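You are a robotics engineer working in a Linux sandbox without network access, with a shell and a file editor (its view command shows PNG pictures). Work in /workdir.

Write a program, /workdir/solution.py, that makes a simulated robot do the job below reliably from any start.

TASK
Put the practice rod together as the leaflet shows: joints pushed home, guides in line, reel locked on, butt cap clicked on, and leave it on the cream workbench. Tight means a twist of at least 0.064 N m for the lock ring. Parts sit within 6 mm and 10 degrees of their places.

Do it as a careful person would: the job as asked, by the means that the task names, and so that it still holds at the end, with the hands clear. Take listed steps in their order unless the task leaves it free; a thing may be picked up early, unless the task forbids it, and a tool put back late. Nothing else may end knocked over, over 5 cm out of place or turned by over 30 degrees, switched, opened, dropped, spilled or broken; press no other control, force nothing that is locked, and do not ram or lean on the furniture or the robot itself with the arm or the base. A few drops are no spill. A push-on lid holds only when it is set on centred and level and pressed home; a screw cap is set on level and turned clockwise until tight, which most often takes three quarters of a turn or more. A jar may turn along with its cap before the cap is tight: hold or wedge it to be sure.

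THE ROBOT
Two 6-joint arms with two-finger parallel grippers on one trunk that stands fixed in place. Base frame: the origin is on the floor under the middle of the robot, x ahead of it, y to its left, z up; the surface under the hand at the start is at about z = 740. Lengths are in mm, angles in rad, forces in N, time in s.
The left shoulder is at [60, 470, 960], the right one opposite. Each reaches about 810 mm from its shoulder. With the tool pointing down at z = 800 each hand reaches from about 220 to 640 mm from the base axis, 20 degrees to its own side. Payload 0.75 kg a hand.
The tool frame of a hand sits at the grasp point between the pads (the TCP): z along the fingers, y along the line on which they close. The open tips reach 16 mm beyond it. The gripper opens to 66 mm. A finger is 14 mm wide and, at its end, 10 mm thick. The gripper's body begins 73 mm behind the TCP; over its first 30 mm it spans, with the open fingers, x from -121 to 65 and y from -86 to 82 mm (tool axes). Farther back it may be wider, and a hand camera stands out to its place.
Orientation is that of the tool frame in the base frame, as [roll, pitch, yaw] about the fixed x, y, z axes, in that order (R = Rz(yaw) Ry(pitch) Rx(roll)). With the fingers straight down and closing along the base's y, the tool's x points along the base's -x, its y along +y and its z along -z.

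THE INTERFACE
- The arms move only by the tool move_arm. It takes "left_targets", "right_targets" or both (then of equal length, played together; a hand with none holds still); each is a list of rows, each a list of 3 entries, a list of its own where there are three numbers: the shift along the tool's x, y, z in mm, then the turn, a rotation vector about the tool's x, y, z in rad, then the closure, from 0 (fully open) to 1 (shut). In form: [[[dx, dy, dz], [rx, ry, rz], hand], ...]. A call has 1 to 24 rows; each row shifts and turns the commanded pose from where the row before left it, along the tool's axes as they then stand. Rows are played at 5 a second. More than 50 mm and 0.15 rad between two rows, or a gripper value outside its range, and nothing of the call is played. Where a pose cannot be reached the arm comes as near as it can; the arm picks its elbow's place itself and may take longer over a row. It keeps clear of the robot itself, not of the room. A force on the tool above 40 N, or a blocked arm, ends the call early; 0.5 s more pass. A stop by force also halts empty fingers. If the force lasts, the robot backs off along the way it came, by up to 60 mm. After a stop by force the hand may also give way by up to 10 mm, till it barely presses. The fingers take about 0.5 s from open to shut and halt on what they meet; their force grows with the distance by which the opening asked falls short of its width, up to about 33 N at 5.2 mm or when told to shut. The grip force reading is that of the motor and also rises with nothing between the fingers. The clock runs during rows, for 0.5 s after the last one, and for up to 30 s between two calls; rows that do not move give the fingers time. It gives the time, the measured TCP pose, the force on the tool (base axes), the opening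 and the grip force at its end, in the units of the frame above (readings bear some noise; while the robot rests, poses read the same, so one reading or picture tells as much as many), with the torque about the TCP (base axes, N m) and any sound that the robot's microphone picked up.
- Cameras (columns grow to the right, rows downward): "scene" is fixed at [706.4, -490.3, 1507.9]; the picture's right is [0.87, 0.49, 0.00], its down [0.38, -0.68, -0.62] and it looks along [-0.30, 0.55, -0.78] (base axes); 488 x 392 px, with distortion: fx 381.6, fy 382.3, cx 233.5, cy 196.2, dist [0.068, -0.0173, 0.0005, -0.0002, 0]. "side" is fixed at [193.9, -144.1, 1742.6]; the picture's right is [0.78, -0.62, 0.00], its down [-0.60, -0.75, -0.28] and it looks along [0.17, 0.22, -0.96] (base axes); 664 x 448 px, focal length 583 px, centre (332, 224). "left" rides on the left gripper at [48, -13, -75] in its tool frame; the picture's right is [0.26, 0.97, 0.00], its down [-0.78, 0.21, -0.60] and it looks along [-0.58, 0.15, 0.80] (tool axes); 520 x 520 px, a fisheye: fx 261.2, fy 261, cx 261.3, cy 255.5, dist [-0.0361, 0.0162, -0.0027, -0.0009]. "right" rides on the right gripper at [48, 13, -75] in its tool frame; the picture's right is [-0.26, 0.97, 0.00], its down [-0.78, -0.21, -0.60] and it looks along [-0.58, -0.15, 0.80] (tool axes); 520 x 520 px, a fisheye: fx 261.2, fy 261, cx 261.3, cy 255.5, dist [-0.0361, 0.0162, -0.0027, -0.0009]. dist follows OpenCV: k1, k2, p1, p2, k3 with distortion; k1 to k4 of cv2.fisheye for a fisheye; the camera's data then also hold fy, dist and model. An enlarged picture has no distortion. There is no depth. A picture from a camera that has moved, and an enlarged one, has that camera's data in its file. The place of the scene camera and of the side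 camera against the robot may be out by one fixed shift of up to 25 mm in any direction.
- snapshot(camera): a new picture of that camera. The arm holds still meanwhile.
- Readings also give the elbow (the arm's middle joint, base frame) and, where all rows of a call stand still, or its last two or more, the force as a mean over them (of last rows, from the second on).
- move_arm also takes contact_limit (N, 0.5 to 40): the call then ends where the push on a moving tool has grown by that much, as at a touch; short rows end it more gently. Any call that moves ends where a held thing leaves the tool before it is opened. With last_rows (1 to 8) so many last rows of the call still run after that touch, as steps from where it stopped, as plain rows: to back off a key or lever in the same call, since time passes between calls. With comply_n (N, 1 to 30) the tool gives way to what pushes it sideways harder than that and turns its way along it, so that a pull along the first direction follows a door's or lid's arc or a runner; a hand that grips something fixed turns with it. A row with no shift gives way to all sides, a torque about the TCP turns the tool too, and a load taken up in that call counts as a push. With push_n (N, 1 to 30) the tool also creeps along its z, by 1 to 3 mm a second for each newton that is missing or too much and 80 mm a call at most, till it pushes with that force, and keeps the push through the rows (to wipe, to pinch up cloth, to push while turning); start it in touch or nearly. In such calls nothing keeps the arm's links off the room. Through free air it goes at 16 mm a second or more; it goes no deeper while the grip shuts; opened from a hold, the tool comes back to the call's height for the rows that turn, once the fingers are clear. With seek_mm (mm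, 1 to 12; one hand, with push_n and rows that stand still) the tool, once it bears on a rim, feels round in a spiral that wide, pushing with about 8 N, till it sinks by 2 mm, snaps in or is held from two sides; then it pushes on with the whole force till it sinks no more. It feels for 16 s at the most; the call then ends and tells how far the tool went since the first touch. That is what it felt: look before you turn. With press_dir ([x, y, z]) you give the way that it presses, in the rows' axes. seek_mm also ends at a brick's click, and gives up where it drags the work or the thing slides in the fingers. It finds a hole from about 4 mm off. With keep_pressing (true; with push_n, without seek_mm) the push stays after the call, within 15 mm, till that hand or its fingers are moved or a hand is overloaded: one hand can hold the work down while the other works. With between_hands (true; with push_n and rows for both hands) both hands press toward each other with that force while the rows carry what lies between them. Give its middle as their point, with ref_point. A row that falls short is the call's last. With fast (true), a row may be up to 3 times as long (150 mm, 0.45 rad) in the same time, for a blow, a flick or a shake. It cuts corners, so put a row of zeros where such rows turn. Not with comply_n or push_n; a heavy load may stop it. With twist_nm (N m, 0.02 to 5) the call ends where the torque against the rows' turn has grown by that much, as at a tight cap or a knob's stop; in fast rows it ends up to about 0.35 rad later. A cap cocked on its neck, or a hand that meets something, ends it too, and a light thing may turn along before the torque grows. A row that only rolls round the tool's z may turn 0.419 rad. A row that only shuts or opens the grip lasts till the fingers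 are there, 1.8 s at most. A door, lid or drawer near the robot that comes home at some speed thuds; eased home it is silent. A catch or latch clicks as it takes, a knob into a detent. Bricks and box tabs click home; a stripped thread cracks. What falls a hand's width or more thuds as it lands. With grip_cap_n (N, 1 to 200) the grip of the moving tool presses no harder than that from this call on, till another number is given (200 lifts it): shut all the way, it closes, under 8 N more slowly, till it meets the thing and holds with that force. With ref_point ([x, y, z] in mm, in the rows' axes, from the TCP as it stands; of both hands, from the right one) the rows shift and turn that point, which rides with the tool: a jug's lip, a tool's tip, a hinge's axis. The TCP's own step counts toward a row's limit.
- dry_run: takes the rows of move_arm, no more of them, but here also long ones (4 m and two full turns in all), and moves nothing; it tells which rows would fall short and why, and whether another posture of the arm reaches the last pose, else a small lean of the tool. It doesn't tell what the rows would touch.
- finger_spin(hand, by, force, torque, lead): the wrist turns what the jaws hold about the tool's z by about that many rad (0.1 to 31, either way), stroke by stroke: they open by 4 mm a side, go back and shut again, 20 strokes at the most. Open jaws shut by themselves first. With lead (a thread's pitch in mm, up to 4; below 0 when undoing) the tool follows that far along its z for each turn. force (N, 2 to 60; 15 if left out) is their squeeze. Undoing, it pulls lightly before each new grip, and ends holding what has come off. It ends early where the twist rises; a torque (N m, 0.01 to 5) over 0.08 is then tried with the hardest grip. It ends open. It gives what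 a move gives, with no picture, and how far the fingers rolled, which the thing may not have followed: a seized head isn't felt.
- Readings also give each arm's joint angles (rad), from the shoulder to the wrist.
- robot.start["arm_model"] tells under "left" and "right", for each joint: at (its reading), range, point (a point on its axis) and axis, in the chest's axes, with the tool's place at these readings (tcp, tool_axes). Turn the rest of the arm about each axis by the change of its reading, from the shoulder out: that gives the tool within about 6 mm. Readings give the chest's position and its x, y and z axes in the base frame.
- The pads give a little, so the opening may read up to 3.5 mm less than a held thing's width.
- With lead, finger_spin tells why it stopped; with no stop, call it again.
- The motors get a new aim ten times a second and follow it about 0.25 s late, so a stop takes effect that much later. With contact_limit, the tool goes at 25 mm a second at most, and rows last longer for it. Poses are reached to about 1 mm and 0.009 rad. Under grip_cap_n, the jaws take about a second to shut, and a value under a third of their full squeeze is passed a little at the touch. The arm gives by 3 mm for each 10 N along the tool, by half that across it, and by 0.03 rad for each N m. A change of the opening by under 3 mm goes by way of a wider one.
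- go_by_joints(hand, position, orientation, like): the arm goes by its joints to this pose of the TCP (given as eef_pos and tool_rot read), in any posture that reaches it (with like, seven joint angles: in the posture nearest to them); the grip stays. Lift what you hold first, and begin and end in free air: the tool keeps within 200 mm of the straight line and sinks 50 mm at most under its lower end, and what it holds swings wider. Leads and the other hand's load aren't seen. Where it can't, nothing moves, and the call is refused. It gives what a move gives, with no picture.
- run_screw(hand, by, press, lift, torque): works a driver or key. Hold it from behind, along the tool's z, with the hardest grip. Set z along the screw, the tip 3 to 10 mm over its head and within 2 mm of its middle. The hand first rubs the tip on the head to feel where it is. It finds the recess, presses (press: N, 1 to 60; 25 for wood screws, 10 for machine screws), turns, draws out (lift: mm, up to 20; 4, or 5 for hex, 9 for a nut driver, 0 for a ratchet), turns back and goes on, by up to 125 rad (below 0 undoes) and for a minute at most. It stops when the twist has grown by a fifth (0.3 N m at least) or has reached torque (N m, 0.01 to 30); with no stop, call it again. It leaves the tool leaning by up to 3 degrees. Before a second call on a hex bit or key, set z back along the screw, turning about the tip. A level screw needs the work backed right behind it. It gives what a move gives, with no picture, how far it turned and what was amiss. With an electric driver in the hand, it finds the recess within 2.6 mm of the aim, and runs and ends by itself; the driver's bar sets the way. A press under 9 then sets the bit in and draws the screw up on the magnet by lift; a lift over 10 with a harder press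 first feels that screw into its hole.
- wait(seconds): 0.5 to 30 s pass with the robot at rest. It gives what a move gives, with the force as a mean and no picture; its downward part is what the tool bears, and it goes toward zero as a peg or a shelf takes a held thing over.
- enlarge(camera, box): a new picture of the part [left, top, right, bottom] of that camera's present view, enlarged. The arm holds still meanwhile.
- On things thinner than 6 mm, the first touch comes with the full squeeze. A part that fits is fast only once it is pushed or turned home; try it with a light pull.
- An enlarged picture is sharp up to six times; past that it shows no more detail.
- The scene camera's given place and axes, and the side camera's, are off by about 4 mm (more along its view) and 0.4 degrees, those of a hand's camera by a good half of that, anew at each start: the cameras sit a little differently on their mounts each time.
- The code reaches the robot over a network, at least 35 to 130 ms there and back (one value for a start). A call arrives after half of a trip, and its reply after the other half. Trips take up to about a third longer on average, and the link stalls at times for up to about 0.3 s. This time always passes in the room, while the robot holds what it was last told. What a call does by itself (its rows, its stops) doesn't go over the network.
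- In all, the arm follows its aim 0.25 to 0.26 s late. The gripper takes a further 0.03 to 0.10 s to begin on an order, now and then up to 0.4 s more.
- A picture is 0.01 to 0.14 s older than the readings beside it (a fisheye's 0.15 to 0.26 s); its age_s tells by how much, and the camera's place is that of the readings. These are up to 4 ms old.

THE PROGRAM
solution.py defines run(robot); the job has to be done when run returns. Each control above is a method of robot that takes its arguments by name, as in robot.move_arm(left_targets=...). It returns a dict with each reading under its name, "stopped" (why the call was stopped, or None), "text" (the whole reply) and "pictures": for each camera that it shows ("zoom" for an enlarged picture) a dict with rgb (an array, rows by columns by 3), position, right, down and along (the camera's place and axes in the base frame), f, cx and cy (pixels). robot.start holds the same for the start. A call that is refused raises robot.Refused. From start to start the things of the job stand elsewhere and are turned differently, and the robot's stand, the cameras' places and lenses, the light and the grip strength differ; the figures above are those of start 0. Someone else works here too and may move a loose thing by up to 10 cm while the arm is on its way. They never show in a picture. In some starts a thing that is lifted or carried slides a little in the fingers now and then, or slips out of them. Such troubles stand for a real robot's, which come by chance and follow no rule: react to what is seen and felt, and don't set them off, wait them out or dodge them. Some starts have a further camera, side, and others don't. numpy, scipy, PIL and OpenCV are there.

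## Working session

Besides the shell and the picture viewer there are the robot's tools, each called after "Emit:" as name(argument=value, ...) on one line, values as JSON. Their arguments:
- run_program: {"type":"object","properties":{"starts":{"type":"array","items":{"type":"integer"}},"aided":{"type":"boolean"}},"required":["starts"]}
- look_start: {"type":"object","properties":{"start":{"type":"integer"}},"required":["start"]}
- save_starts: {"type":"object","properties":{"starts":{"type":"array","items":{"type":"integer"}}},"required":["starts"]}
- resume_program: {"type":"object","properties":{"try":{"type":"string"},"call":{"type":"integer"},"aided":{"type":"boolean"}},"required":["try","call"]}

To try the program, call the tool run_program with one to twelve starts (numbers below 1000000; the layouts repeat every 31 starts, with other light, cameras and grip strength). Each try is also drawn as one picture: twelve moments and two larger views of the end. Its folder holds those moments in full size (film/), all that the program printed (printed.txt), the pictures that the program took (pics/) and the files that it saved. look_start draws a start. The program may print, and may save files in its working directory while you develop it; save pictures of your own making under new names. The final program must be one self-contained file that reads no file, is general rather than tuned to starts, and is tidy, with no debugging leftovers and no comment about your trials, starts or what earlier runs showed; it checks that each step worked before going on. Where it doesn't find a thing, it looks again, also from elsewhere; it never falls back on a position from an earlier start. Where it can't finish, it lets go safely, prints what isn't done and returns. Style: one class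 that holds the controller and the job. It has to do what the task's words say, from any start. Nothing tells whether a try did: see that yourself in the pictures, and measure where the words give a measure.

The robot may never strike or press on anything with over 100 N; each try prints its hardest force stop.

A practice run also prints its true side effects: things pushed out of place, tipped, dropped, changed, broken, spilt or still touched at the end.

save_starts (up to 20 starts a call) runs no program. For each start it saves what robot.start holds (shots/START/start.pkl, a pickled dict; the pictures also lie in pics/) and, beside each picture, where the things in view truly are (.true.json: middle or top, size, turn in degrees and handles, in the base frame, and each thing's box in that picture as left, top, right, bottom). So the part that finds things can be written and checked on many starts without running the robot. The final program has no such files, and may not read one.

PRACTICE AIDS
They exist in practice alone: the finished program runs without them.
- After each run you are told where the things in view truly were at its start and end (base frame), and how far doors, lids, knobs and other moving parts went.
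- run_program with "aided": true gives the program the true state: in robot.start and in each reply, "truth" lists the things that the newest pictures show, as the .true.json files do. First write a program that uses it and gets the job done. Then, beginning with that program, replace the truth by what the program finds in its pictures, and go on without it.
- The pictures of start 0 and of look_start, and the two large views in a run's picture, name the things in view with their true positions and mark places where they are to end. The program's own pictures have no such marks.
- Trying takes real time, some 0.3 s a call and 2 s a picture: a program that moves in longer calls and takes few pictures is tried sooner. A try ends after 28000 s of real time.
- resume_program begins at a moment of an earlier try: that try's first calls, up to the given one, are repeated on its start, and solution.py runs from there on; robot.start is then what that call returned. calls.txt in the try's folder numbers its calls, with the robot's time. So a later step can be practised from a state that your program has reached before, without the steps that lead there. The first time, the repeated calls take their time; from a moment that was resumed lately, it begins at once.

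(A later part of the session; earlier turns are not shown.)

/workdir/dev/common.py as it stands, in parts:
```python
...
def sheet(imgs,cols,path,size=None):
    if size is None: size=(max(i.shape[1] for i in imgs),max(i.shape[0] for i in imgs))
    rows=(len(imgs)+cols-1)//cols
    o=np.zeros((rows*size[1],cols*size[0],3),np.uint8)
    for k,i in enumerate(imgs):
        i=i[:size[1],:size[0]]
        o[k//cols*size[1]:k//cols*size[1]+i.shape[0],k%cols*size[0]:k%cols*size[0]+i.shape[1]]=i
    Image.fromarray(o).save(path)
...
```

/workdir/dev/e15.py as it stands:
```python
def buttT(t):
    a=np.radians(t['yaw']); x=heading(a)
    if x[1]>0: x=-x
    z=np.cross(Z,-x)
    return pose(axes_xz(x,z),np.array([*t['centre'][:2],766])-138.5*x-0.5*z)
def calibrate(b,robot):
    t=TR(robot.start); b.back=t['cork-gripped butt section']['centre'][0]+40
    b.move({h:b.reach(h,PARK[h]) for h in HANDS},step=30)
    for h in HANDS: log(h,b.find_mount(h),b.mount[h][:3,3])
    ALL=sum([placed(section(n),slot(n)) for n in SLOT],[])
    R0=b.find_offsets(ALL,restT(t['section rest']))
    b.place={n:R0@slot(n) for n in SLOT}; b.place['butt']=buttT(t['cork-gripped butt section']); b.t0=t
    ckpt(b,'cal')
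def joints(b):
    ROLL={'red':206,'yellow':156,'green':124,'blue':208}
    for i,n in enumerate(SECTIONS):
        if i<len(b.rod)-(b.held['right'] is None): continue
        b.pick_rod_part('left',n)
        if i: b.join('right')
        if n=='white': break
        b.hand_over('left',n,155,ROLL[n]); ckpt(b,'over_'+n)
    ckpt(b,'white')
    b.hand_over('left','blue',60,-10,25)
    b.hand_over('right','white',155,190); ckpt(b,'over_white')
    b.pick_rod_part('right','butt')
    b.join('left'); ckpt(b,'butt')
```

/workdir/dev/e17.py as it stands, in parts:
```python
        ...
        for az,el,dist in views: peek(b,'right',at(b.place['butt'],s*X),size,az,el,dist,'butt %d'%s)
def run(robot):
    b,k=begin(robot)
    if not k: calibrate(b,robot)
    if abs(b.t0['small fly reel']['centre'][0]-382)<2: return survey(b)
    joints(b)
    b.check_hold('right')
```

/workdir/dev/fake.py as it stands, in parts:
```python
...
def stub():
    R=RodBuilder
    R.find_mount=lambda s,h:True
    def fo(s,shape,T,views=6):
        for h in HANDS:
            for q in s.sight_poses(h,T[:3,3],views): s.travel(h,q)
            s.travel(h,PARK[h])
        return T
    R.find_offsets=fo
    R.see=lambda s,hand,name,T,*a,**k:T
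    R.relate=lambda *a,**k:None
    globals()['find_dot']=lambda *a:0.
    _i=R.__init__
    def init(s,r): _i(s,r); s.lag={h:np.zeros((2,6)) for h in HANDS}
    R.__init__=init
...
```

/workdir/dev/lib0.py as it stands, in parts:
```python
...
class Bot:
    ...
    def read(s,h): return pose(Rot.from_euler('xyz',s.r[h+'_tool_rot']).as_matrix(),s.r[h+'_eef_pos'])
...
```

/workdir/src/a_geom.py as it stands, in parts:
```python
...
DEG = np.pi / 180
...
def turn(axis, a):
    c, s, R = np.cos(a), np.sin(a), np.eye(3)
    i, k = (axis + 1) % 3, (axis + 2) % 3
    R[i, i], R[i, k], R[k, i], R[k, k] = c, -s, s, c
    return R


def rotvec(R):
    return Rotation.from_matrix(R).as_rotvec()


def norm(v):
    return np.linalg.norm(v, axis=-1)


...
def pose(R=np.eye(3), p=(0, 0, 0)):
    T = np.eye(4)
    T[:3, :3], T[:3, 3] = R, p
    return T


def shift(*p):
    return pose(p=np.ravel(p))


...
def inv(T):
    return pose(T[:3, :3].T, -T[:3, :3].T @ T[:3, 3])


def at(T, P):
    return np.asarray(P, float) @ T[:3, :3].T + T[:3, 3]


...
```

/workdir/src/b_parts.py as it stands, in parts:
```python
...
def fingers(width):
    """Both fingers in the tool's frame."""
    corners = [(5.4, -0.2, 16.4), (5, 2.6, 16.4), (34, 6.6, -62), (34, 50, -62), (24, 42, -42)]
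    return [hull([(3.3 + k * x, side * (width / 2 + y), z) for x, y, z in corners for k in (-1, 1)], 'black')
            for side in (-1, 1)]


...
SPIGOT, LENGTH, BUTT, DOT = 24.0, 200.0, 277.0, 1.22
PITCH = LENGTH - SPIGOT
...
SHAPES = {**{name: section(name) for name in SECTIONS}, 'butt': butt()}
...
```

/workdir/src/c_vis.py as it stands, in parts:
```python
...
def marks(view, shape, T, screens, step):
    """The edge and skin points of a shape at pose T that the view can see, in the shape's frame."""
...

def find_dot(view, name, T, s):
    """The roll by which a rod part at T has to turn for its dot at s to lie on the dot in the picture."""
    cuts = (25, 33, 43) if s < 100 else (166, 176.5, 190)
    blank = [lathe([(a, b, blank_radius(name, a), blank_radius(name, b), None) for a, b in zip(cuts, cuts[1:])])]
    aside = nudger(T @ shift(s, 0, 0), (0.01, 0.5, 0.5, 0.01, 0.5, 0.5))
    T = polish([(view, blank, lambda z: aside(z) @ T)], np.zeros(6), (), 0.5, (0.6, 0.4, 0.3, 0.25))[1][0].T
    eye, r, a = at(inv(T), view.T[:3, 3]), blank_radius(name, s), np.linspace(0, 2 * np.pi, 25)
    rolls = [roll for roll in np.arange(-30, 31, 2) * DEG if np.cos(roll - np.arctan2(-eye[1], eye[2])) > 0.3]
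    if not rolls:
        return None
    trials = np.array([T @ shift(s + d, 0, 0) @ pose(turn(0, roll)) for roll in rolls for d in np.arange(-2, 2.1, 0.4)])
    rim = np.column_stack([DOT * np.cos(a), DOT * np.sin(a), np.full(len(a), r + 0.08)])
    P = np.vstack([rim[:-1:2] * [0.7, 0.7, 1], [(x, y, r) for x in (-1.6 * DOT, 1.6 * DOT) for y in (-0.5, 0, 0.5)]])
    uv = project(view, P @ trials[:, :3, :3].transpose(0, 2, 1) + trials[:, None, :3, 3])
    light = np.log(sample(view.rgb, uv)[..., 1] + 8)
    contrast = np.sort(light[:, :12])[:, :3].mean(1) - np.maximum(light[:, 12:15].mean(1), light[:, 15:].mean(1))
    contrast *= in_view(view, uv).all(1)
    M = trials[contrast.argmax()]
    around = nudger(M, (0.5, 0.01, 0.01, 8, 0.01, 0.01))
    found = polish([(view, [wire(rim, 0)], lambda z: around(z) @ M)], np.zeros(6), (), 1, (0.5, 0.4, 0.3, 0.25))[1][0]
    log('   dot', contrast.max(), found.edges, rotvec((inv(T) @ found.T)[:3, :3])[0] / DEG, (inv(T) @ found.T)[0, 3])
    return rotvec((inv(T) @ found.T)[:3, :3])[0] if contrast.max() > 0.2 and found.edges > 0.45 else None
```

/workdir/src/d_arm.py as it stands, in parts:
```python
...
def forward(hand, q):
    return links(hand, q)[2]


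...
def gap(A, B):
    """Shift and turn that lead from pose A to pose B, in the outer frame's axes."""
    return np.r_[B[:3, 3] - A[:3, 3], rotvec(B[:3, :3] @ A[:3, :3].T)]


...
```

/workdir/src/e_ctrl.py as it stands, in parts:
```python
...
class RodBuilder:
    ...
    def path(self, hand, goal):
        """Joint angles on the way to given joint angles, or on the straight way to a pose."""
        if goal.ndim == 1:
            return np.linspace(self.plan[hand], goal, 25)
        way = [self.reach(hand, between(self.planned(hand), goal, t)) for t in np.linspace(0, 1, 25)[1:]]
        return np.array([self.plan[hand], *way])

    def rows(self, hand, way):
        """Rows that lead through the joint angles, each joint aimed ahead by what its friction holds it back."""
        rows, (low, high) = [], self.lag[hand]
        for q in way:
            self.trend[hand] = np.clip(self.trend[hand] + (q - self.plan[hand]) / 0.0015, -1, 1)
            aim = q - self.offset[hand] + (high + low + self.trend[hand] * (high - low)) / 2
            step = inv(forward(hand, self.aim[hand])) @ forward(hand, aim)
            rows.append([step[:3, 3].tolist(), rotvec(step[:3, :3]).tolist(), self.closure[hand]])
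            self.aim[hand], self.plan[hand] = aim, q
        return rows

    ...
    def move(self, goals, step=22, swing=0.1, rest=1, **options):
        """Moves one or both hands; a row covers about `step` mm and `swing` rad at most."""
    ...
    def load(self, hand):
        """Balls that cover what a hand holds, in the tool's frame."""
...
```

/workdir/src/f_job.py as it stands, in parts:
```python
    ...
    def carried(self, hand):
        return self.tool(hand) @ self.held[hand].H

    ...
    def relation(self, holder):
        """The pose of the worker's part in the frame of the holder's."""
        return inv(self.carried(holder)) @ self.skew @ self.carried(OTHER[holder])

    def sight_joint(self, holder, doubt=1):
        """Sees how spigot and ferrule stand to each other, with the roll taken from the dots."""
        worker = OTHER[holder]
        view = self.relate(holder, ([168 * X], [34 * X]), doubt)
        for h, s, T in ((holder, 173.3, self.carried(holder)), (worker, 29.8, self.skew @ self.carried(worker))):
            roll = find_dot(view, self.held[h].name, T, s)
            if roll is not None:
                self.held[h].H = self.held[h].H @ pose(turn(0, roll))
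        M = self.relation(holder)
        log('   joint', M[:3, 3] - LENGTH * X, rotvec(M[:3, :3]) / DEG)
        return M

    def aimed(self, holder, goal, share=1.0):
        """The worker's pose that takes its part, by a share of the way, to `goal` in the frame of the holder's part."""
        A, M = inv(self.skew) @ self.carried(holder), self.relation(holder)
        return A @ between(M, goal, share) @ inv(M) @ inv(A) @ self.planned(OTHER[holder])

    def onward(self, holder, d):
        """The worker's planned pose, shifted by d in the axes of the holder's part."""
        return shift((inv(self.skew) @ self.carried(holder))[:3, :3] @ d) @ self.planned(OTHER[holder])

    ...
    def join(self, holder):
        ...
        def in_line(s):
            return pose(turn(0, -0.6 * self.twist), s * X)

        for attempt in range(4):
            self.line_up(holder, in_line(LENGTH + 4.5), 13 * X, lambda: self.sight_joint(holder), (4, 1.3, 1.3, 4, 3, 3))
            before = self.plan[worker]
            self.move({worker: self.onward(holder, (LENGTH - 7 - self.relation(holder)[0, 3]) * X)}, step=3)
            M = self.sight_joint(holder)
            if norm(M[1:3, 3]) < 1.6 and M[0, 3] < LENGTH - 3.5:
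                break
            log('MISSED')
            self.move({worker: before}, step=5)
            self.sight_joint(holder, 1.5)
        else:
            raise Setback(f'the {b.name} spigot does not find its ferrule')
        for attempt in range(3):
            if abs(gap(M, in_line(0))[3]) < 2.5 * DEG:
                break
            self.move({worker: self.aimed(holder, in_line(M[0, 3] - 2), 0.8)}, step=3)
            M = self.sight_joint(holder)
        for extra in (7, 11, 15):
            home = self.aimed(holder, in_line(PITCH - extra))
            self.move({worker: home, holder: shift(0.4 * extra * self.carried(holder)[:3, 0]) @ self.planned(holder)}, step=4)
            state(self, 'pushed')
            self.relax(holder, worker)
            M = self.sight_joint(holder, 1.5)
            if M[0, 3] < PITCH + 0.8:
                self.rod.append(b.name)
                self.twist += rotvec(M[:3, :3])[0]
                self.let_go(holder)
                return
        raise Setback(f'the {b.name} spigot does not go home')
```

Emit:
run_program(starts=[0,1,4,5,7], aided=true)

```text
start 0: the program crashed; ended at 205 s after 111 calls; force stops 0; side effects: practice second is still touched; practice tip does not stay where it was left; picture: runs/021_start0/film.png
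truly, at the start (base frame, mm): cream workbench top [525.0, -20.0, 740.0], turned -90.0 degrees; red-banded rod section middle [388.0, 137.0, 764.0], turned -57.0 degrees; yellow-banded rod section middle [335.0, 105.0, 764.0], turned 118.0 degrees; green-banded rod section middle [447.0, 168.0, 765.0], turned -61.0 degrees; blue-banded rod section middle [362.0, 120.0, 758.0], turned 30.0 degrees; white-banded rod section middle [427.0, 157.0, 766.0], turned 121.0 degrees; cork-gripped butt section middle [570.0, -181.0, 766.0], turned -88.0 degrees; small fly reel middle [468.0, -103.0, 758.0], turned 153.0 degrees; lock ring middle [570.0, 69.0, 748.0], turned 116.0 degrees; butt cap middle [418.0, -268.0, 750.0], turned 110.0 degrees; section rest middle [391.0, 137.0, 754.0], turned -60.0 degrees; blue small fly reel spool middle [461.0, -106.0, 775.0], turned to 0.0 degrees (shut 0.0, open 360.0); blue small fly reel drag knob middle [461.0, -104.0, 743.0], turned to 0.0 degrees (shut 0.0, open 300.0); grip rest middle [569.0, -171.0, 752.0], turned -88.0 degrees; leaflet middle [733.0, -76.0, 873.0], turned -94.0 degrees
truly, at the end (base frame, mm): cream workbench top [525.0, -20.0, 740.0], turned -90.0 degrees; red-banded rod section middle [412.0, 9.0, 1186.0], turned 176.0 degrees; yellow-banded rod section middle [411.0, -11.0, 1009.0], turned 177.0 degrees; green-banded rod section middle [447.0, 168.0, 765.0], turned -61.0 degrees; blue-banded rod section middle [362.0, 120.0, 758.0], turned 30.0 degrees; white-banded rod section middle [427.0, 157.0, 766.0], turned 121.0 degrees; cork-gripped butt section middle [570.0, -181.0, 766.0], turned -88.0 degrees; small fly reel middle [468.0, -103.0, 758.0], turned 153.0 degrees; lock ring middle [570.0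, 69.0, 748.0], turned 116.0 degrees; butt cap middle [418.0, -268.0, 750.0], turned 110.0 degrees; blue small fly reel spool middle [461.0, -106.0, 775.0], turned to 0.0 degrees (shut 0.0, open 360.0); section rest middle [391.0, 137.0, 754.0], turned -60.0 degrees; grip rest middle [569.0, -171.0, 752.0], turned -88.0 degrees; leaflet middle [733.0, -76.0, 873.0], turned -94.0 degrees
truly, parts that move: blue small fly reel spool turns from 0 (shut) to 360 (open) degrees: 0 at the start, 0 to 0 on the way, 0 at the end; blue small fly reel drag knob turns from 0 (shut) to 300 (open) degrees: 0 at the start, 0 to 0 on the way, 0 at the end
Traceback (most recent call last):
  File "solution.py", line 1273, in run
    joints(b)
    ~~~~~~^^^
  File "solution.py", line 1241, in joints
    b.hand_over('left',n,155,ROLL[n]); ckpt(b,'over_'+n)
    ~~~~~~~~~~~^^^^^^^^^^^^^^^^^^^^^^
  File "solution.py", line 1020, in hand_over
    self.check_hold(taker)
    ~~~~~~~~~~~~~~~^^^^^^^
  File "solution.py", line 957, in check_hold
    T = self.see(hand, part.name, self.carried(hand), (2, 1, 2, 2, 2, 1), self.grip_frame(hand))
  File "solution.py", line 945, in see
    raise Setback(f'the {name} part is not where it was')
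<run_path>.Setback: the yellow part is not where it was

start 1: the program crashed; ended at 177 s after 97 calls; force stops 0; side effects: practice tip is still touched; practice second is still touched; picture: runs/021_start1/film.png
truly, at the start (base frame, mm): cream workbench top [525.0, -70.0, 740.0], turned -90.0 degrees; red-banded rod section middle [364.0, 159.0, 764.0], turned -66.0 degrees; yellow-banded rod section middle [307.0, 135.0, 764.0], turned 109.0 degrees; green-banded rod section middle [427.0, 181.0, 765.0], turned -69.0 degrees; blue-banded rod section middle [336.0, 146.0, 758.0], turned 21.0 degrees; white-banded rod section middle [406.0, 173.0, 766.0], turned 112.0 degrees; cork-gripped butt section middle [541.0, -200.0, 766.0], turned -87.0 degrees; small fly reel middle [359.0, -87.0, 758.0], turned 171.0 degrees; lock ring middle [482.0, -82.0, 748.0], turned 64.0 degrees; butt cap middle [562.0, 14.0, 750.0], turned 9.0 degrees; blue small fly reel spool middle [354.0, -91.0, 775.0], turned to 0.0 degrees (shut 0.0, open 360.0); blue small fly reel drag knob middle [353.0, -89.0, 743.0], turned to 0.0 degrees (shut 0.0, open 300.0); section rest middle [367.0, 158.0, 754.0], turned -69.0 degrees; grip rest middle [540.0, -190.0, 752.0], turned -87.0 degrees; leaflet middle [705.0, -82.0, 873.0], turned -92.0 degrees
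truly, at the end (base frame, mm): cream workbench top [525.0, -70.0, 740.0], turned -90.0 degrees; red-banded rod section middle [390.0, -17.0, 1177.0], turned 115.0 degrees; yellow-banded rod section middle [400.0, -3.0, 999.0], turned 116.0 degrees; green-banded rod section middle [427.0, 181.0, 765.0], turned -69.0 degrees; blue-banded rod section middle [336.0, 146.0, 758.0], turned 21.0 degrees; white-banded rod section middle [406.0, 173.0, 766.0], turned 112.0 degrees; cork-gripped butt section middle [541.0, -200.0, 766.0], turned -87.0 degrees; small fly reel middle [359.0, -87.0, 758.0], turned 171.0 degrees; lock ring middle [482.0, -82.0, 748.0], turned 64.0 degrees; butt cap middle [562.0, 14.0, 750.0], turned 9.0 degrees; blue small fly reel spool middle [354.0, -91.0, 775.0], turned to 0.0 degrees (shut 0.0, open 360.0); section rest middle [367.0, 158.0, 754.0], turned -69.0 degrees; grip rest middle [540.0, -190.0, 752.0], turned -87.0 degrees; leaflet middle [705.0, -82.0, 873.0], turned -92.0 degrees
truly, parts that move: blue small fly reel spool turns from 0 (shut) to 360 (open) degrees: 0 at the start, 0 to 0 on the way, 0 at the end; blue small fly reel drag knob turns from 0 (shut) to 300 (open) degrees: 0 at the start, 0 to 0 on the way, 0 at the end
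Traceback (most recent call last):
  File "solution.py", line 1273, in run
    joints(b)
    ~~~~~~^^^
  File "solution.py", line 1239, in joints
    if i: b.join('right')
          ~~~~~~^^^^^^^^^
  File "solution.py", line 1153, in join
    raise Setback(f'the {b.name} spigot does not go home')
<run_path>.Setback: the yellow spigot does not go home

start 4: the program crashed; ended at 119 s after 48 calls; force stops 0; side effects: none; picture: runs/021_start4/film.png
truly, at the start (base frame, mm): cream workbench top [525.0, 30.0, 740.0], turned -90.0 degrees; red-banded rod section middle [401.0, 310.0, 764.0], turned -95.0 degrees; yellow-banded rod section middle [340.0, 316.0, 764.0], turned 80.0 degrees; green-banded rod section middle [467.0, 298.0, 765.0], turned -98.0 degrees; blue-banded rod section middle [370.0, 312.0, 758.0], turned -8.0 degrees; white-banded rod section middle [445.0, 301.0, 766.0], turned 83.0 degrees; cork-gripped butt section middle [551.0, -153.0, 766.0], turned -94.0 degrees; small fly reel middle [382.0, -2.0, 758.0], turned -177.0 degrees; lock ring middle [411.0, -102.0, 748.0], turned -175.0 degrees; butt cap middle [335.0, -197.0, 750.0], turned 73.0 degrees; blue small fly reel spool middle [378.0, -7.0, 775.0], turned to 0.0 degrees (shut 0.0, open 360.0); blue small fly reel drag knob middle [377.0, -6.0, 743.0], turned to 0.0 degrees (shut 0.0, open 300.0); section rest middle [404.0, 307.0, 754.0], turned -98.0 degrees; grip rest middle [552.0, -143.0, 752.0], turned -94.0 degrees
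truly, at the end (base frame, mm): cream workbench top [525.0, 30.0, 740.0], turned -90.0 degrees; red-banded rod section middle [401.0, 310.0, 764.0], turned -95.0 degrees; yellow-banded rod section middle [340.0, 316.0, 764.0], turned 80.0 degrees; green-banded rod section middle [467.0, 298.0, 765.0], turned -98.0 degrees; blue-banded rod section middle [370.0, 312.0, 758.0], turned -8.0 degrees; white-banded rod section middle [445.0, 301.0, 766.0], turned 83.0 degrees; cork-gripped butt section middle [551.0, -153.0, 766.0], turned -94.0 degrees; small fly reel middle [382.0, -2.0, 758.0], turned -177.0 degrees; lock ring middle [411.0, -102.0, 748.0], turned -175.0 degrees; butt cap middle [335.0, -197.0, 750.0], turned 73.0 degrees; blue small fly reel spool middle [378.0, -7.0, 775.0], turned to 0.0 degrees (shut 0.0, open 360.0); blue small fly reel drag knob middle [377.0, -6.0, 743.0], turned to 0.0 degrees (shut 0.0, open 300.0); grip rest middle [552.0, -143.0, 752.0], turned -94.0 degrees; section rest middle [404.0, 307.0, 754.0], turned -98.0 degrees; leaflet middle [727.0, 46.0, 873.0], turned -82.0 degrees
truly, parts that move: blue small fly reel spool turns from 0 (shut) to 360 (open) degrees: 0 at the start, 0 to 0 on the way, 0 at the end; blue small fly reel drag knob turns from 0 (shut) to 300 (open) degrees: 0 at the start, 0 to 0 on the way, 0 at the end
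Traceback (most recent call last):
  File "solution.py", line 1272, in run
    if abs(b.t0['small fly reel']['centre'][0]-382)<2: return survey(b)
                                                              ~~~~~~^^^
  File "solution.py", line 1266, in survey
    for az,el,dist in views: peek(b,hand,P,size,az,el,dist,name)
                             ~~~~^^^^^^^^^^^^^^^^^^^^^^^^^^^^^^^
  File "solution.py", line 1260, in peek
    b.travel(hand,best[1]); pts=[P+size*v for v in (X,-X,Y,-Y,Z,-Z)]
    ~~~~~~~~^^^^^^^^^^^^^^
  File "solution.py", line 787, in travel
    self.swing(hand, b)
    ~~~~~~~~~~^^^^^^^^^
  File "solution.py", line 790, in swing
    if self.move({hand: q}, step=30, swing=0.08 if len(self.load(hand)) > 15 else 0.12):
       ~~~~~~~~~^^^^^^^^^^^^^^^^^^^^^^^^^^^^^^^^^^^^^^^^^^^^^^^^^^^^^^^^^^^^^^^^^^^^^^^
  File "solution.py", line 697, in move
    return self.play({h: np.column_stack([np.interp(t, range(25), c) for c in way.T]) for h, way in ways.items()},
           ~~~~~~~~~^^^^^^^^^^^^^^^^^^^^^^^^^^^^^^^^^^^^^^^^^^^^^^^^^^^^^^^^^^^^^^^^^^^^^^^^^^^^^^^^^^^^^^^^^^^^^^
  File "solution.py", line 674, in play
    self.note(self.robot.move_arm(**rows, **options))
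              ~~~~~~~~~~~~~~~~~~~^^^^^^^^^^^^^^^^^^^
  File "solution.py", line 1194, in g
    s.n+=1; o=f(**kw)
              ~^^^^^^
Refused: row 1 steps farther than a row can; nothing moved

start 5: the program crashed; ended at 189 s after 95 calls; force stops 0; side effects: practice second is still touched; picture: runs/021_start5/film.png
truly, at the start (base frame, mm): cream workbench top [675.0, -20.0, 740.0], turned -90.0 degrees; red-banded rod section middle [539.0, 255.0, 764.0], turned -79.0 degrees; yellow-banded rod section middle [479.0, 244.0, 764.0], turned 97.0 degrees; green-banded rod section middle [605.0, 262.0, 765.0], turned -82.0 degrees; blue-banded rod section middle [509.0, 248.0, 758.0], turned 8.0 degrees; white-banded rod section middle [583.0, 259.0, 766.0], turned 100.0 degrees; cork-gripped butt section middle [687.0, -274.0, 766.0], turned -74.0 degrees; small fly reel middle [588.0, -67.0, 758.0], turned 130.0 degrees; lock ring middle [452.0, -265.0, 748.0], turned -102.0 degrees; butt cap middle [469.0, -72.0, 750.0], turned 49.0 degrees; section rest middle [542.0, 253.0, 754.0], turned -82.0 degrees; blue small fly reel spool middle [581.0, -67.0, 775.0], turned to 0.0 degrees (shut 0.0, open 360.0)
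truly, at the end (base frame, mm): cream workbench top [675.0, -20.0, 740.0], turned -90.0 degrees; red-banded rod section middle [383.0, -2.0, 1183.0], turned 89.0 degrees; yellow-banded rod section middle [381.0, 5.0, 1005.0], turned 90.0 degrees; green-banded rod section middle [605.0, 262.0, 765.0], turned -82.0 degrees; blue-banded rod section middle [509.0, 248.0, 758.0], turned 8.0 degrees; white-banded rod section middle [583.0, 259.0, 766.0], turned 100.0 degrees; cork-gripped butt section middle [687.0, -274.0, 766.0], turned -74.0 degrees; small fly reel middle [588.0, -67.0, 758.0], turned 130.0 degrees; lock ring middle [452.0, -265.0, 748.0], turned -102.0 degrees; butt cap middle [469.0, -72.0, 750.0], turned 49.0 degrees; blue small fly reel spool middle [581.0, -67.0, 775.0], turned to 0.0 degrees (shut 0.0, open 360.0); section rest middle [542.0, 253.0, 754.0], turned -82.0 degrees; grip rest middle [685.0, -264.0, 752.0], turned -74.0 degrees
truly, parts that move: blue small fly reel spool turns from 0 (shut) to 360 (open) degrees: 0 at the start, 0 to 0 on the way, 0 at the end
Traceback (most recent call last):
  File "solution.py", line 1273, in run
    joints(b)
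    ~~~~~~^^^
  File "solution.py", line 1241, in joints
    b.hand_over('left',n,155,ROLL[n]); ckpt(b,'over_'+n)
    ~~~~~~~~~~~^^^^^^^^^^^^^^^^^^^^^^
  File "solution.py", line 1007, in hand_over
    self.travel(taker, self.reach(taker, grip_at(T, u) @ shift(0, 0, -45), -1), False)
    ~~~~~~~~~~~^^^^^^^^^^^^^^^^^^^^^^^^^^^^^^^^^^^^^^^^^^^^^^^^^^^^^^^^^^^^^^^^^^^^^^^
  File "solution.py", line 787, in travel
    self.swing(hand, b)
    ~~~~~~~~~~^^^^^^^^^
  File "solution.py", line 790, in swing
    if self.move({hand: q}, step=30, swing=0.08 if len(self.load(hand)) > 15 else 0.12):
       ~~~~~~~~~^^^^^^^^^^^^^^^^^^^^^^^^^^^^^^^^^^^^^^^^^^^^^^^^^^^^^^^^^^^^^^^^^^^^^^^
  File "solution.py", line 697, in move
    return self.play({h: np.column_stack([np.interp(t, range(25), c) for c in way.T]) for h, way in ways.items()},
           ~~~~~~~~~^^^^^^^^^^^^^^^^^^^^^^^^^^^^^^^^^^^^^^^^^^^^^^^^^^^^^^^^^^^^^^^^^^^^^^^^^^^^^^^^^^^^^^^^^^^^^^
  File "solution.py", line 674, in play
    self.note(self.robot.move_arm(**rows, **options))
              ~~~~~~~~~~~~~~~~~~~^^^^^^^^^^^^^^^^^^^
  File "solution.py", line 1194, in g
    s.n+=1; o=f(**kw)
              ~^^^^^^
Refused: row 1 steps farther than a row can; nothing moved

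start 7: the program ran to its end; ended at 575 s after 344 calls; force stops 0; side effects: practice butt is still touched; picture: runs/021_start7/film.png
truly, at the start (base frame, mm): cream workbench top [575.0, -70.0, 740.0], turned -90.0 degrees; red-banded rod section middle [503.0, 182.0, 764.0], turned -86.0 degrees; yellow-banded rod section middle [442.0, 178.0, 764.0], turned 90.0 degrees; green-banded rod section middle [570.0, 181.0, 765.0], turned -89.0 degrees; blue-banded rod section middle [472.0, 179.0, 758.0], turned 1.0 degrees; white-banded rod section middle [548.0, 180.0, 766.0], turned 92.0 degrees; cork-gripped butt section middle [543.0, -327.0, 766.0], turned -93.0 degrees; small fly reel middle [563.0, -94.0, 758.0], turned 141.0 degrees; lock ring middle [410.0, 5.0, 748.0], turned -56.0 degrees; butt cap middle [405.0, -79.0, 750.0], turned -59.0 degrees; blue small fly reel spool middle [556.0, -96.0, 775.0], turned to 0.0 degrees (shut 0.0, open 360.0); section rest middle [506.0, 180.0, 754.0], turned -89.0 degrees; grip rest middle [543.0, -317.0, 752.0], turned -93.0 degrees; leaflet middle [797.0, -59.0, 873.0], turned -94.0 degrees
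truly, at the end (base frame, mm): cream workbench top [575.0, -70.0, 740.0], turned -90.0 degrees; red-banded rod section middle [340.0, 119.0, 1941.0], turned 8.0 degrees; yellow-banded rod section middle [353.0, 91.0, 1766.0], turned 9.0 degrees; green-banded rod section middle [365.0, 63.0, 1592.0], turned 7.0 degrees; blue-banded rod section middle [378.0, 37.0, 1419.0], turned -2.0 degrees; white-banded rod section middle [390.0, 9.0, 1245.0], turned -1.0 degrees; cork-gripped butt section middle [405.0, -32.0, 1035.0], turned -9.0 degrees; small fly reel middle [563.0, -94.0, 758.0], turned 141.0 degrees; lock ring middle [410.0, 5.0, 748.0], turned -56.0 degrees; butt cap middle [405.0, -79.0, 750.0], turned -59.0 degrees; blue small fly reel spool middle [556.0, -96.0, 775.0], turned to 0.0 degrees (shut 0.0, open 360.0); section rest middle [505.0, 180.0, 754.0], turned -89.0 degrees
truly, parts that move: blue small fly reel spool turns from 0 (shut) to 360 (open) degrees: 0 at the start, 0 to 0 on the way, 0 at the end; blue small fly reel drag knob turns from 0 (shut) to 300 (open) degrees: 0 at the start, 0 to 0 on the way, 0 at the end
```

```bash
cd /workdir && grep -E "joint|MISS|TROUB|STOP|CKPT" runs/021_start7/log.txt | cut -c1-100; echo; tail -22 runs/021_start1/log.txt | grep -v "dot" | cut -c1-170;  tail -7 runs/021_start0/log.txt | cut -c1-150; tail -3 runs/021_start5/log.txt | cut -c1-150; tail -3 runs/021_start4/log.txt | cut -c1-150
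```

```text
  90.1  CKPT cal 34
 130.6  CKPT over_red 58
 170.8     joint [12.54  6.79 -1.32] [-0.09 -0.45 -1.94]
 174.3     joint [ 2.89 -0.88 -0.28] [-0.01 -0.    0.04]
 176.8     joint [-3.03 -0.26  0.06] [ 0.04 -0.   -0.25]
 176.8  MISSED
 179.1     joint [0.33 0.93 0.43] [-1.3   0.68  0.84]
 182.7     joint [ 9.54 -1.66 -1.11] [ 0.46 -0.82 -0.03]
 185.9     joint [ 6.39  0.54 -0.87] [ 0.35 -0.07  0.23]
 188.6     joint [-4.53 -0.66  0.19] [ 0.61 -0.13  0.04]
 192.9     joint [-23.98  -2.25  -0.13] [-3.81  0.08  2.19]
 217.2  CKPT over_yellow 118
 249.2     joint [20.75  0.81  1.64] [-11.79  -5.46   2.28]
 253.4     joint [ 1.09  1.8  -4.91] [ 4.25 -3.99  0.23]
 257.7     joint [ 2.08  0.57 -0.98] [ 4.26 -3.02  2.09]
 261.5     joint [ 5.19 -0.33  0.84] [ 3.48 -0.41  0.59]
 264.3     joint [-4.82 -0.36  0.07] [ 3.24 -0.78  1.23]
 268.9     joint [-23.54   0.13  -0.02] [ 1.1  -0.51 -0.26]
 289.8  CKPT over_green 169
 326.8     joint [12.88  1.19  1.43] [-7.54 -4.29  8.21]
 330.8     joint [4.43 3.23 0.58] [ 1.11 -0.07  0.95]
 334.3     joint [ 3.77  1.03 -1.83] [3.74 0.17 0.34]
 337.5     joint [ 5.42 -0.09 -1.27] [ 1.47 -0.06 -0.55]
 340.0     joint [-6.46 -0.04 -0.45] [ 3.96  0.04 -0.41]
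 344.4     joint [-24.5    0.05  -0.08] [ 5.7  -0.21 -0.28]
 372.7  CKPT over_blue 224
 404.2     joint [11.5   3.58 -0.01] [0.17 0.46 1.08]
 407.6     joint [ 4.52 -0.1   0.72] [-0.24 -0.35 -0.45]
 410.1     joint [-6.63  0.2  -0.25] [-1.43  0.18 -0.39]
 414.6     joint [-24.13  -0.38   0.01] [-1.41  0.16  0.56]
 419.0  CKPT white 256
 494.5  CKPT over_white 292
 544.7     joint [18.57  9.72  3.89] [ 2.08  0.31 -1.  ]
 548.1     joint [ 4.6  -1.83 -1.69] [-2.29 -0.53  0.39]
 551.8     joint [4.77 1.21 1.46] [-1.04  0.44 -0.55]
 555.4     joint [ 4.31 -0.83 -1.27] [-1.87 -0.36  0.14]
 558.9     joint [ 4.71 -0.12  1.84] [-0.65 -0.03  0.12]
 562.5     joint [ 6.31 -0.08 -0.73] [-1.14  0.64 -0.32]
 565.5     joint [-6.65 -0.22  0.77] [-0.96 -0.25 -0.5 ]
 570.2     joint [-23.4   -0.36   0.03] [ 6.89 -0.15  0.32]
 574.4  CKPT butt 343

 165.9 [29] relate [0.95 0.94 0.95 0.97] [60, 32, 53, 35] [ 0.15  0.45 -0.83] [191.51   0.37  -0.23]
 165.9     joint [-8.44  0.26 -0.3 ] [-0.23 -0.31 -0.16]
 168.7  pushed left p [ 393.71   -1.09 1025.52] lag [ -5.39 -38.48 -14.01  -2.55   9.23  -6.74] F [-1.5, 2.2, -12.5] w 3.30 20.90  
 168.7  pushed right p [ 391.09  -16.21 1121.36] lag [ 1.54 -9.83 -0.35  2.84  0.33 -1.82] F [1.2, 3.6, 6.5] w 5.00 21.20  
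 169.7 [31] relate [0.96 0.91 0.89 0.88] [60, 34, 28, 50] [ 0.13  0.29 -0.06] [178.59   0.03  -0.02]
 169.7     joint [-21.41  -0.02  -0.02] [ 0.83 -0.12 -0.37]
 171.9  pushed left p [ 397.93   -2.26 1020.82] lag [-10.67 -54.89 -10.25 -18.94   4.88   0.64] F [0.8, 0.7, -14.2] w 3.30 21.10  
 171.9  pushed right p [ 393.82  -16.58 1116.95] lag [ 5.38  6.38  2.86 12.34  5.25  5.04] F [2.5, 3.7, 10.7] w 4.90 21.10  
 172.8 [33] relate [0.96 0.91 0.91 1.  ] [59, 34, 34, 38] [0.2  0.37 0.57] [178.46   0.15  -0.06]
 172.8     joint [-21.61   0.25  -0.03] [ 0.28 -0.27 -0.41]
 175.5  pushed left p [ 400.14   -3.51 1016.15] lag [ -7.54 -56.34 -16.29 -17.15   8.08  -5.62] F [2.3, 0.4, -17.6] w 3.30 21.00  
 175.5  pushed right p [ 395.9   -15.34 1113.17] lag [ 3.01  5.18 11.27 12.28  6.04 11.3 ] F [1.2, -0.5, 10.0] w 4.90 21.60  
 176.4 [35] relate [0.95 0.94 0.91 0.88] [38, 36, 34, 35] [-0.   -0.1  -0.04] [180.    -0.09   0.14]
 176.4     joint [-20.09   0.15   0.15] [1.31 0.13 0.01]
 190.7     held at [78.89  0.72  0.07] dir [-0.92 -0.   -0.39] g -88.77 w 3.20
 190.7  travel right 3 [ 82. 111.  28. 145.]
 194.8 [38] see right yellow 0.93 0.29 243 [-1.12  6.23 -2.33  1.17  0.32 -1.08]
 197.1 [39] see right yellow 0.90 0.23 236 [ 0.28 -0.09 -1.01  0.78  0.23 -1.42]
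 199.2     before closing [160.01   1.44  -0.3 ] g 156.35
 205.3 [40] see right yellow 0.51 0.17 92 [ 0.87  0.99  1.24 -3.22  0.12 -0.02]
 205.3 [41] see right yellow 0.37 0.12 133 [ 1.85  1.91  0.99 -5.25  1.99 -1.07]
 185.0 [34] see left yellow 0.88 0.43 173 [ 0.72  2.68 -2.55 -0.78  0.09 -1.09]
 185.0     held at [79.35  0.13  0.15] dir [-0.92  0.   -0.39] g -89.60 w 2.90
 185.0  travel right 3 [ 42. 171.  28. 107.]
 111.8  travel right 3 [357.  22. 362.  24.]
 116.8 [17] lock ring 180 35
 116.8  travel right 3 [362.  24. 441.  26.]
```

```bash
cd /workdir && python3 - <<'E'
import sys; sys.path.insert(0,'dev')
import cv2
from common import sheet
L=[('021_start1',i) for i in (29,30,31,32,35,36)]+[('021_start0',i) for i in (39,40)]
import glob
n=max(int(f[-7:-4]) for f in glob.glob('runs/021_start7/d*.jpg'))
L+=[('021_start7',i) for i in (n-4,n-3,n-2,n-1)]
ims=[]
for r,i in L:
    im=cv2.imread(f'runs/{r}/d{i:03d}.jpg')[...,::-1]; im=cv2.resize((255*(im/255)**.7).astype('uint8'),None,fx=.75,fy=.75,interpolation=cv2.INTER_AREA); cv2.putText(im,r[-1]+':'+str(i),(5,20),0,.7,(0,255,255),2); ims.append(im)
sheet(ims,4,'v/s1.png')
E
grep -E "relate|dot|pushed" runs/021_start7/log.txt | tail -8 | cut -c1-170
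```

```text
 565.5 [132] relate [0.99 0.88 0.95 0.8 ] [73, 41, 119, 47] [ 0.02 -0.21  1.05] [193.36  -0.22   0.6 ]
 565.5     dot 1.29 1.00 -0.02 173.42
 565.5     dot 0.02 0.00 18.00 29.00
 569.2  pushed left p [ 390.4    -7.65 1188.63] lag [-3.81  0.36  6.56  4.65  7.16  3.53] F [3.1, -0.8, 9.1] w 8.50 27.30  
 569.2  pushed right p [ 396.95  -24.13 1110.39] lag [  5.23 -59.39 -22.09 -19.37  -1.45  -7.41] F [0.8, -1.4, -12.8] w 16.30 26.90  
 570.2 [134] relate [0.97 1.   0.61 0.97] [55, 21, 57, 78] [0.12 0.44 0.59] [176.6   -0.37   0.05]
 570.2     dot 1.31 1.00 0.57 173.40
 570.2     dot 1.05 1.00 8.11 28.71
```

View /workdir/v/s1.png

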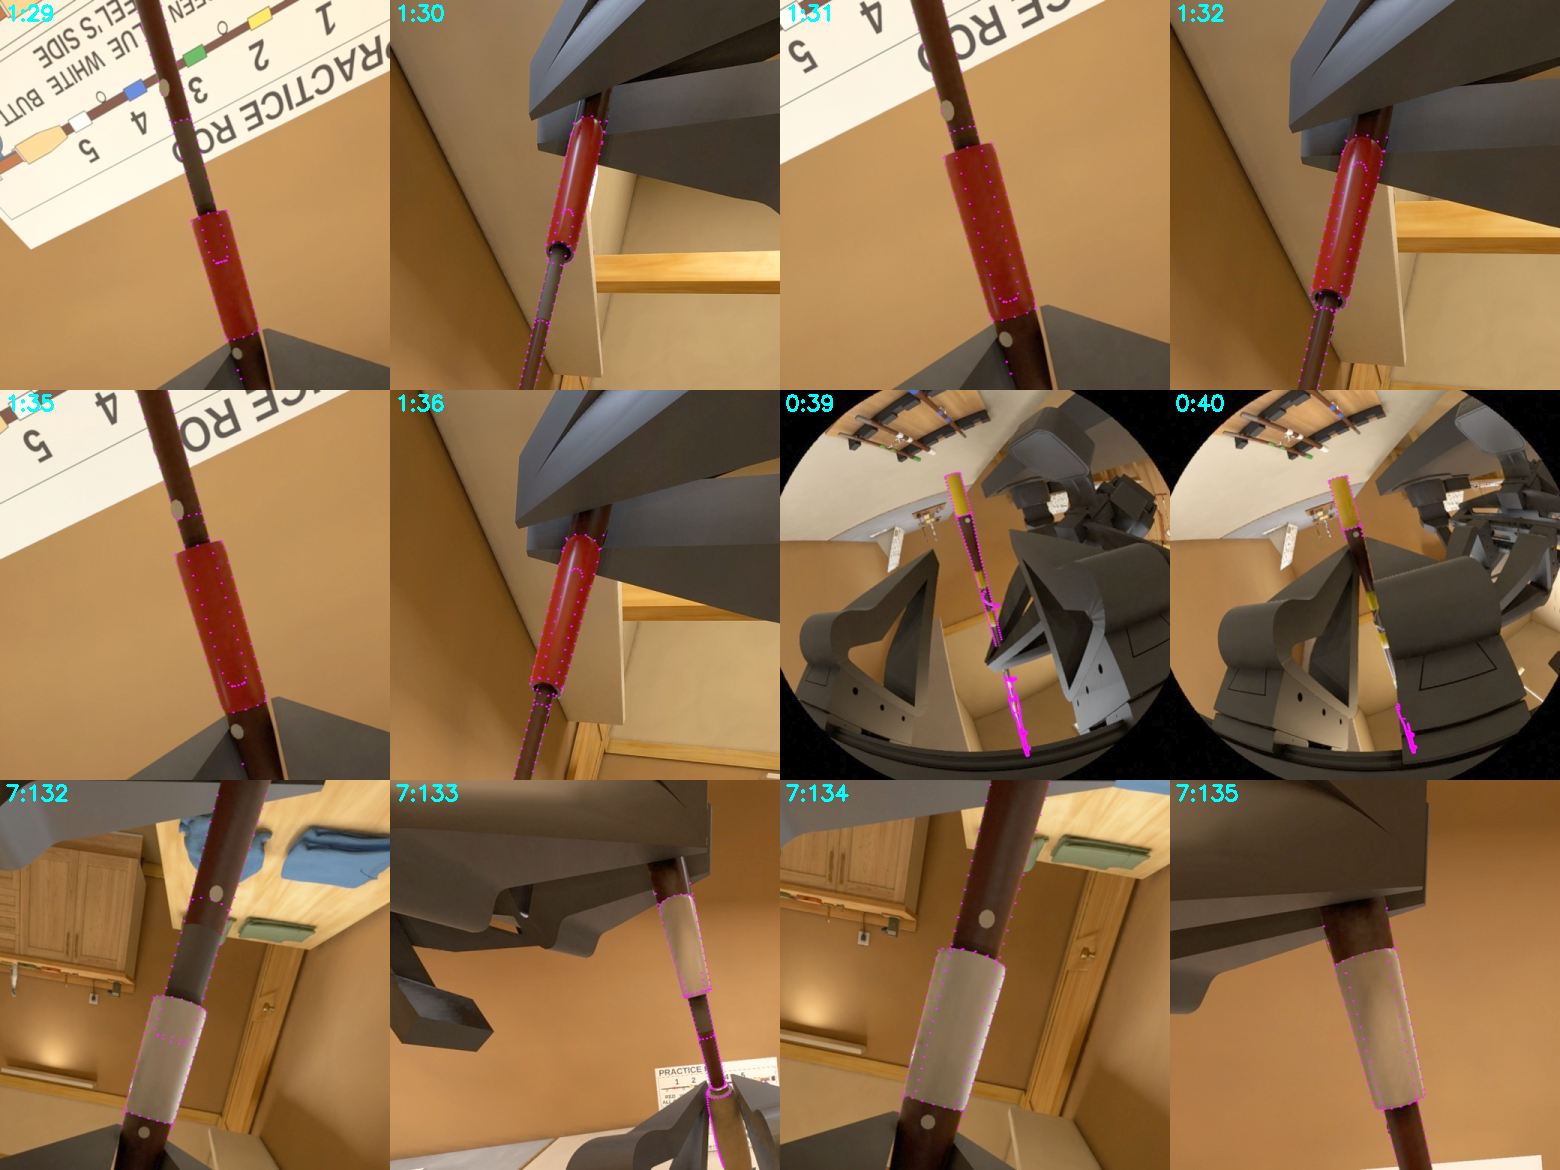

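```bash
cd /workdir/dev && cat >> V.py <<'E'
def log(*a,**k): print(*a)
def dview(run,i):
    d=pickle.load(open(glob.glob(f'/workdir/runs/{run}*/d{i:03d}.pkl')[0],'rb'))
    return Bag(rgb=d['rgb'].astype(np.float32),T=d['T'],model=d['model'],dist=d['dist'],f=d['f'],c=d['c'],maps={}),d
E
python3 - <<'E'
from V import *
v,d=dview('021_start0',40); T=d['fitT']; sh=SHAPES['yellow']
print(d['width'])
for name,scr in (('none',[]),('left',[(d['tools']['left'],fingers(d['width']['left']))]),('right',[(d['tools']['right'],fingers(d['width']['right']))])):
    e,k=marks(v,sh,T,scr,2); print(name,len(e),(e[:,0]>165).sum())
print(at(inv(d['tools']['right']),at(T,[[160,0,0],[200,0,0]])), at(inv(d['tools']['right']),v.T[:3,3]))
print(fingers(5)[1].planes)
E
```

```text
{'left': 28.9, 'right': 4.8}
none 283 50
left 283 50
right 59 44
[[ 1.79 -1.12  5.49]
 [40.84 -0.81 14.12]] [ 46.72  13.37 -74.9 ]
[[ -0.94  -0.     0.34  -7.59]
 [  0.94   0.     0.34 -13.79]
 [ -0.71   0.45   0.54 -12.33]
 [ -0.9    0.13   0.41  -8.94]
 [  0.71   0.45   0.54 -17.02]
 [  0.9    0.13   0.41 -14.9 ]
 [ -0.    -0.    -1.   -62.  ]
 [ -0.    -0.    -1.   -62.  ]
 [  0.    -1.    -0.09   3.71]
 [  0.    -1.    -0.09   3.71]
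 [ -0.     0.93   0.37 -25.72]
 [ -0.     0.93   0.37 -25.72]
 [  0.     0.     1.   -16.4 ]
 [  0.     0.     1.   -16.4 ]
 [ -0.     0.83   0.56 -13.4 ]
 [ -0.     0.83   0.56 -13.4 ]]
```

```bash
cd /workdir && cat > dev/sub.py <<'E'
def sub(f,a,b,n=1):
    f='/workdir/'+f; s=open(f).read(); assert s.count(a)>=1,(f,a); open(f,'w').write(s.replace(a,b,n))
def cut(f,a,b,new):
    """replace from the start of a up to the start of b (b=None: end)"""
    f='/workdir/'+f; s=open(f).read(); i=s.index(a); j=len(s) if b is None else s.index(b,i+1); open(f,'w').write(s[:i]+new+s[j:])
E
cd dev && python3 - <<'E'
from sub import *
sub('src/b_parts.py','(34, 6.6, -62), (34, 50, -62), (24, 42, -42)]','(32, 6.6, -56), (32, 7, -90), (32, 52, -90), (32, 50, -56), (24, 42, -42)]')
sub('src/e_ctrl.py','''            step = inv(forward(hand, self.aim[hand])) @ forward(hand, aim)
''','''            d = gap(forward(hand, self.aim[hand]), forward(hand, aim))
            aim = self.aim[hand] + (aim - self.aim[hand]) / max(1, norm(d[:3]) / 47, norm(d[3:]) / 0.143)
            step = inv(forward(hand, self.aim[hand])) @ forward(hand, aim)
''')
sub('src/c_vis.py','"""The roll by which a rod part at T has to turn for its dot at s to lie on the dot in the picture."""','"""The slide and the roll that bring the dot at s of a rod part at T onto the dot in the picture, or None."""')
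sub('src/c_vis.py','for d in np.arange(-2, 2.1, 0.4)])','for d in np.arange(-slide, slide, 0.4)])')
sub('src/c_vis.py','def find_dot(view, name, T, s):','def find_dot(view, name, T, s, slide):')
sub('src/c_vis.py',"    return rotvec((inv(T) @ found.T)[:3, :3])[0] if contrast.max() > 0.2 and found.edges > 0.45 else None",
"    d = gap(shift(s, 0, 0), inv(T) @ found.T)\n    return d[[0, 3]] if contrast.max() > 0.2 and found.edges > 0.45 else None")
cut('src/f_job.py',"        for h, s, T in ((holder, 173.3","        M = self.relation(holder)",'''        for h, s, T, slide in ((holder, 173.4, self.carried(holder), 2), (worker, 29.8, self.skew @ self.carried(worker), 6)):
            dot = find_dot(view, self.held[h].name, T, s, slide)
            if dot is not None:
                self.held[h].H = self.held[h].H @ pose(turn(0, dot[1]))
                if h == worker and T[:3, 0] @ (T[:3, 3] - at(self.carried(holder), 190 * X)) < 0:
                    self.skew = shift(dot[0] * T[:3, 0]) @ self.skew
''')
cut('src/f_job.py',"        for attempt in range(3):\n            if abs(gap(M","        for extra in",'''        for depth in (14, 15.5, 17, 17.5):
            self.move({worker: self.aimed(holder, in_line(LENGTH - depth), 0.9)}, step=3)
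            if abs(gap(self.sight_joint(holder), in_line(0))[3]) < 2.2 * DEG:
                break
''')
sub('src/f_job.py',"home = self.aimed(holder, in_line(PITCH - extra))","home = self.onward(holder, (PITCH - extra - self.relation(holder)[0, 3]) * X)")
sub('src/f_job.py',"if M[0, 3] < PITCH + 0.8:","if M[0, 3] < PITCH + 1.2:")
sub('src/f_job.py',"if norm(M[1:3, 3]) < 1.6 and M[0, 3] < LENGTH - 3.5:","if norm(M[1:3, 3]) < 1.5 and M[0, 3] < LENGTH - 2.5:")
sub('dev/e15.py',"'green':124,'blue':208","'green':134,'blue':206")
sub('dev/fake.py',"lambda *a:0.","lambda *a:np.zeros(2)")
open('/workdir/dev/dbg.py','a').write('''
def run(robot):
    import traceback
    try: main(robot)
    except Exception as e:
        log('CRASH',traceback.format_exc()); print('CRASH',repr(e)[:200])
        if 'Fake' in type(robot).__name__: raise
''')
sub('dev/e17.py','def run(robot)','def main(robot)')
sub('dev/e16.py','def run(robot)','def main(robot)')
E
cd /workdir && dev/mk.sh e15.py,e17.py && cd dev && python3 fake.py 4 0 && cd .. && python3 dev/d.py 021_start4 4 0.75 13-17
```

```text
4 ok sim 145 calls 43 cpu 2 stages [] yield 0
0 ok sim 440 calls 196 cpu 11 stages ['1.68', '2.26', '0.64', '1.94', '0.48', '1.88', '0.98', '3.44', '2.58', '5.08', '4.92'] yield 7
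```

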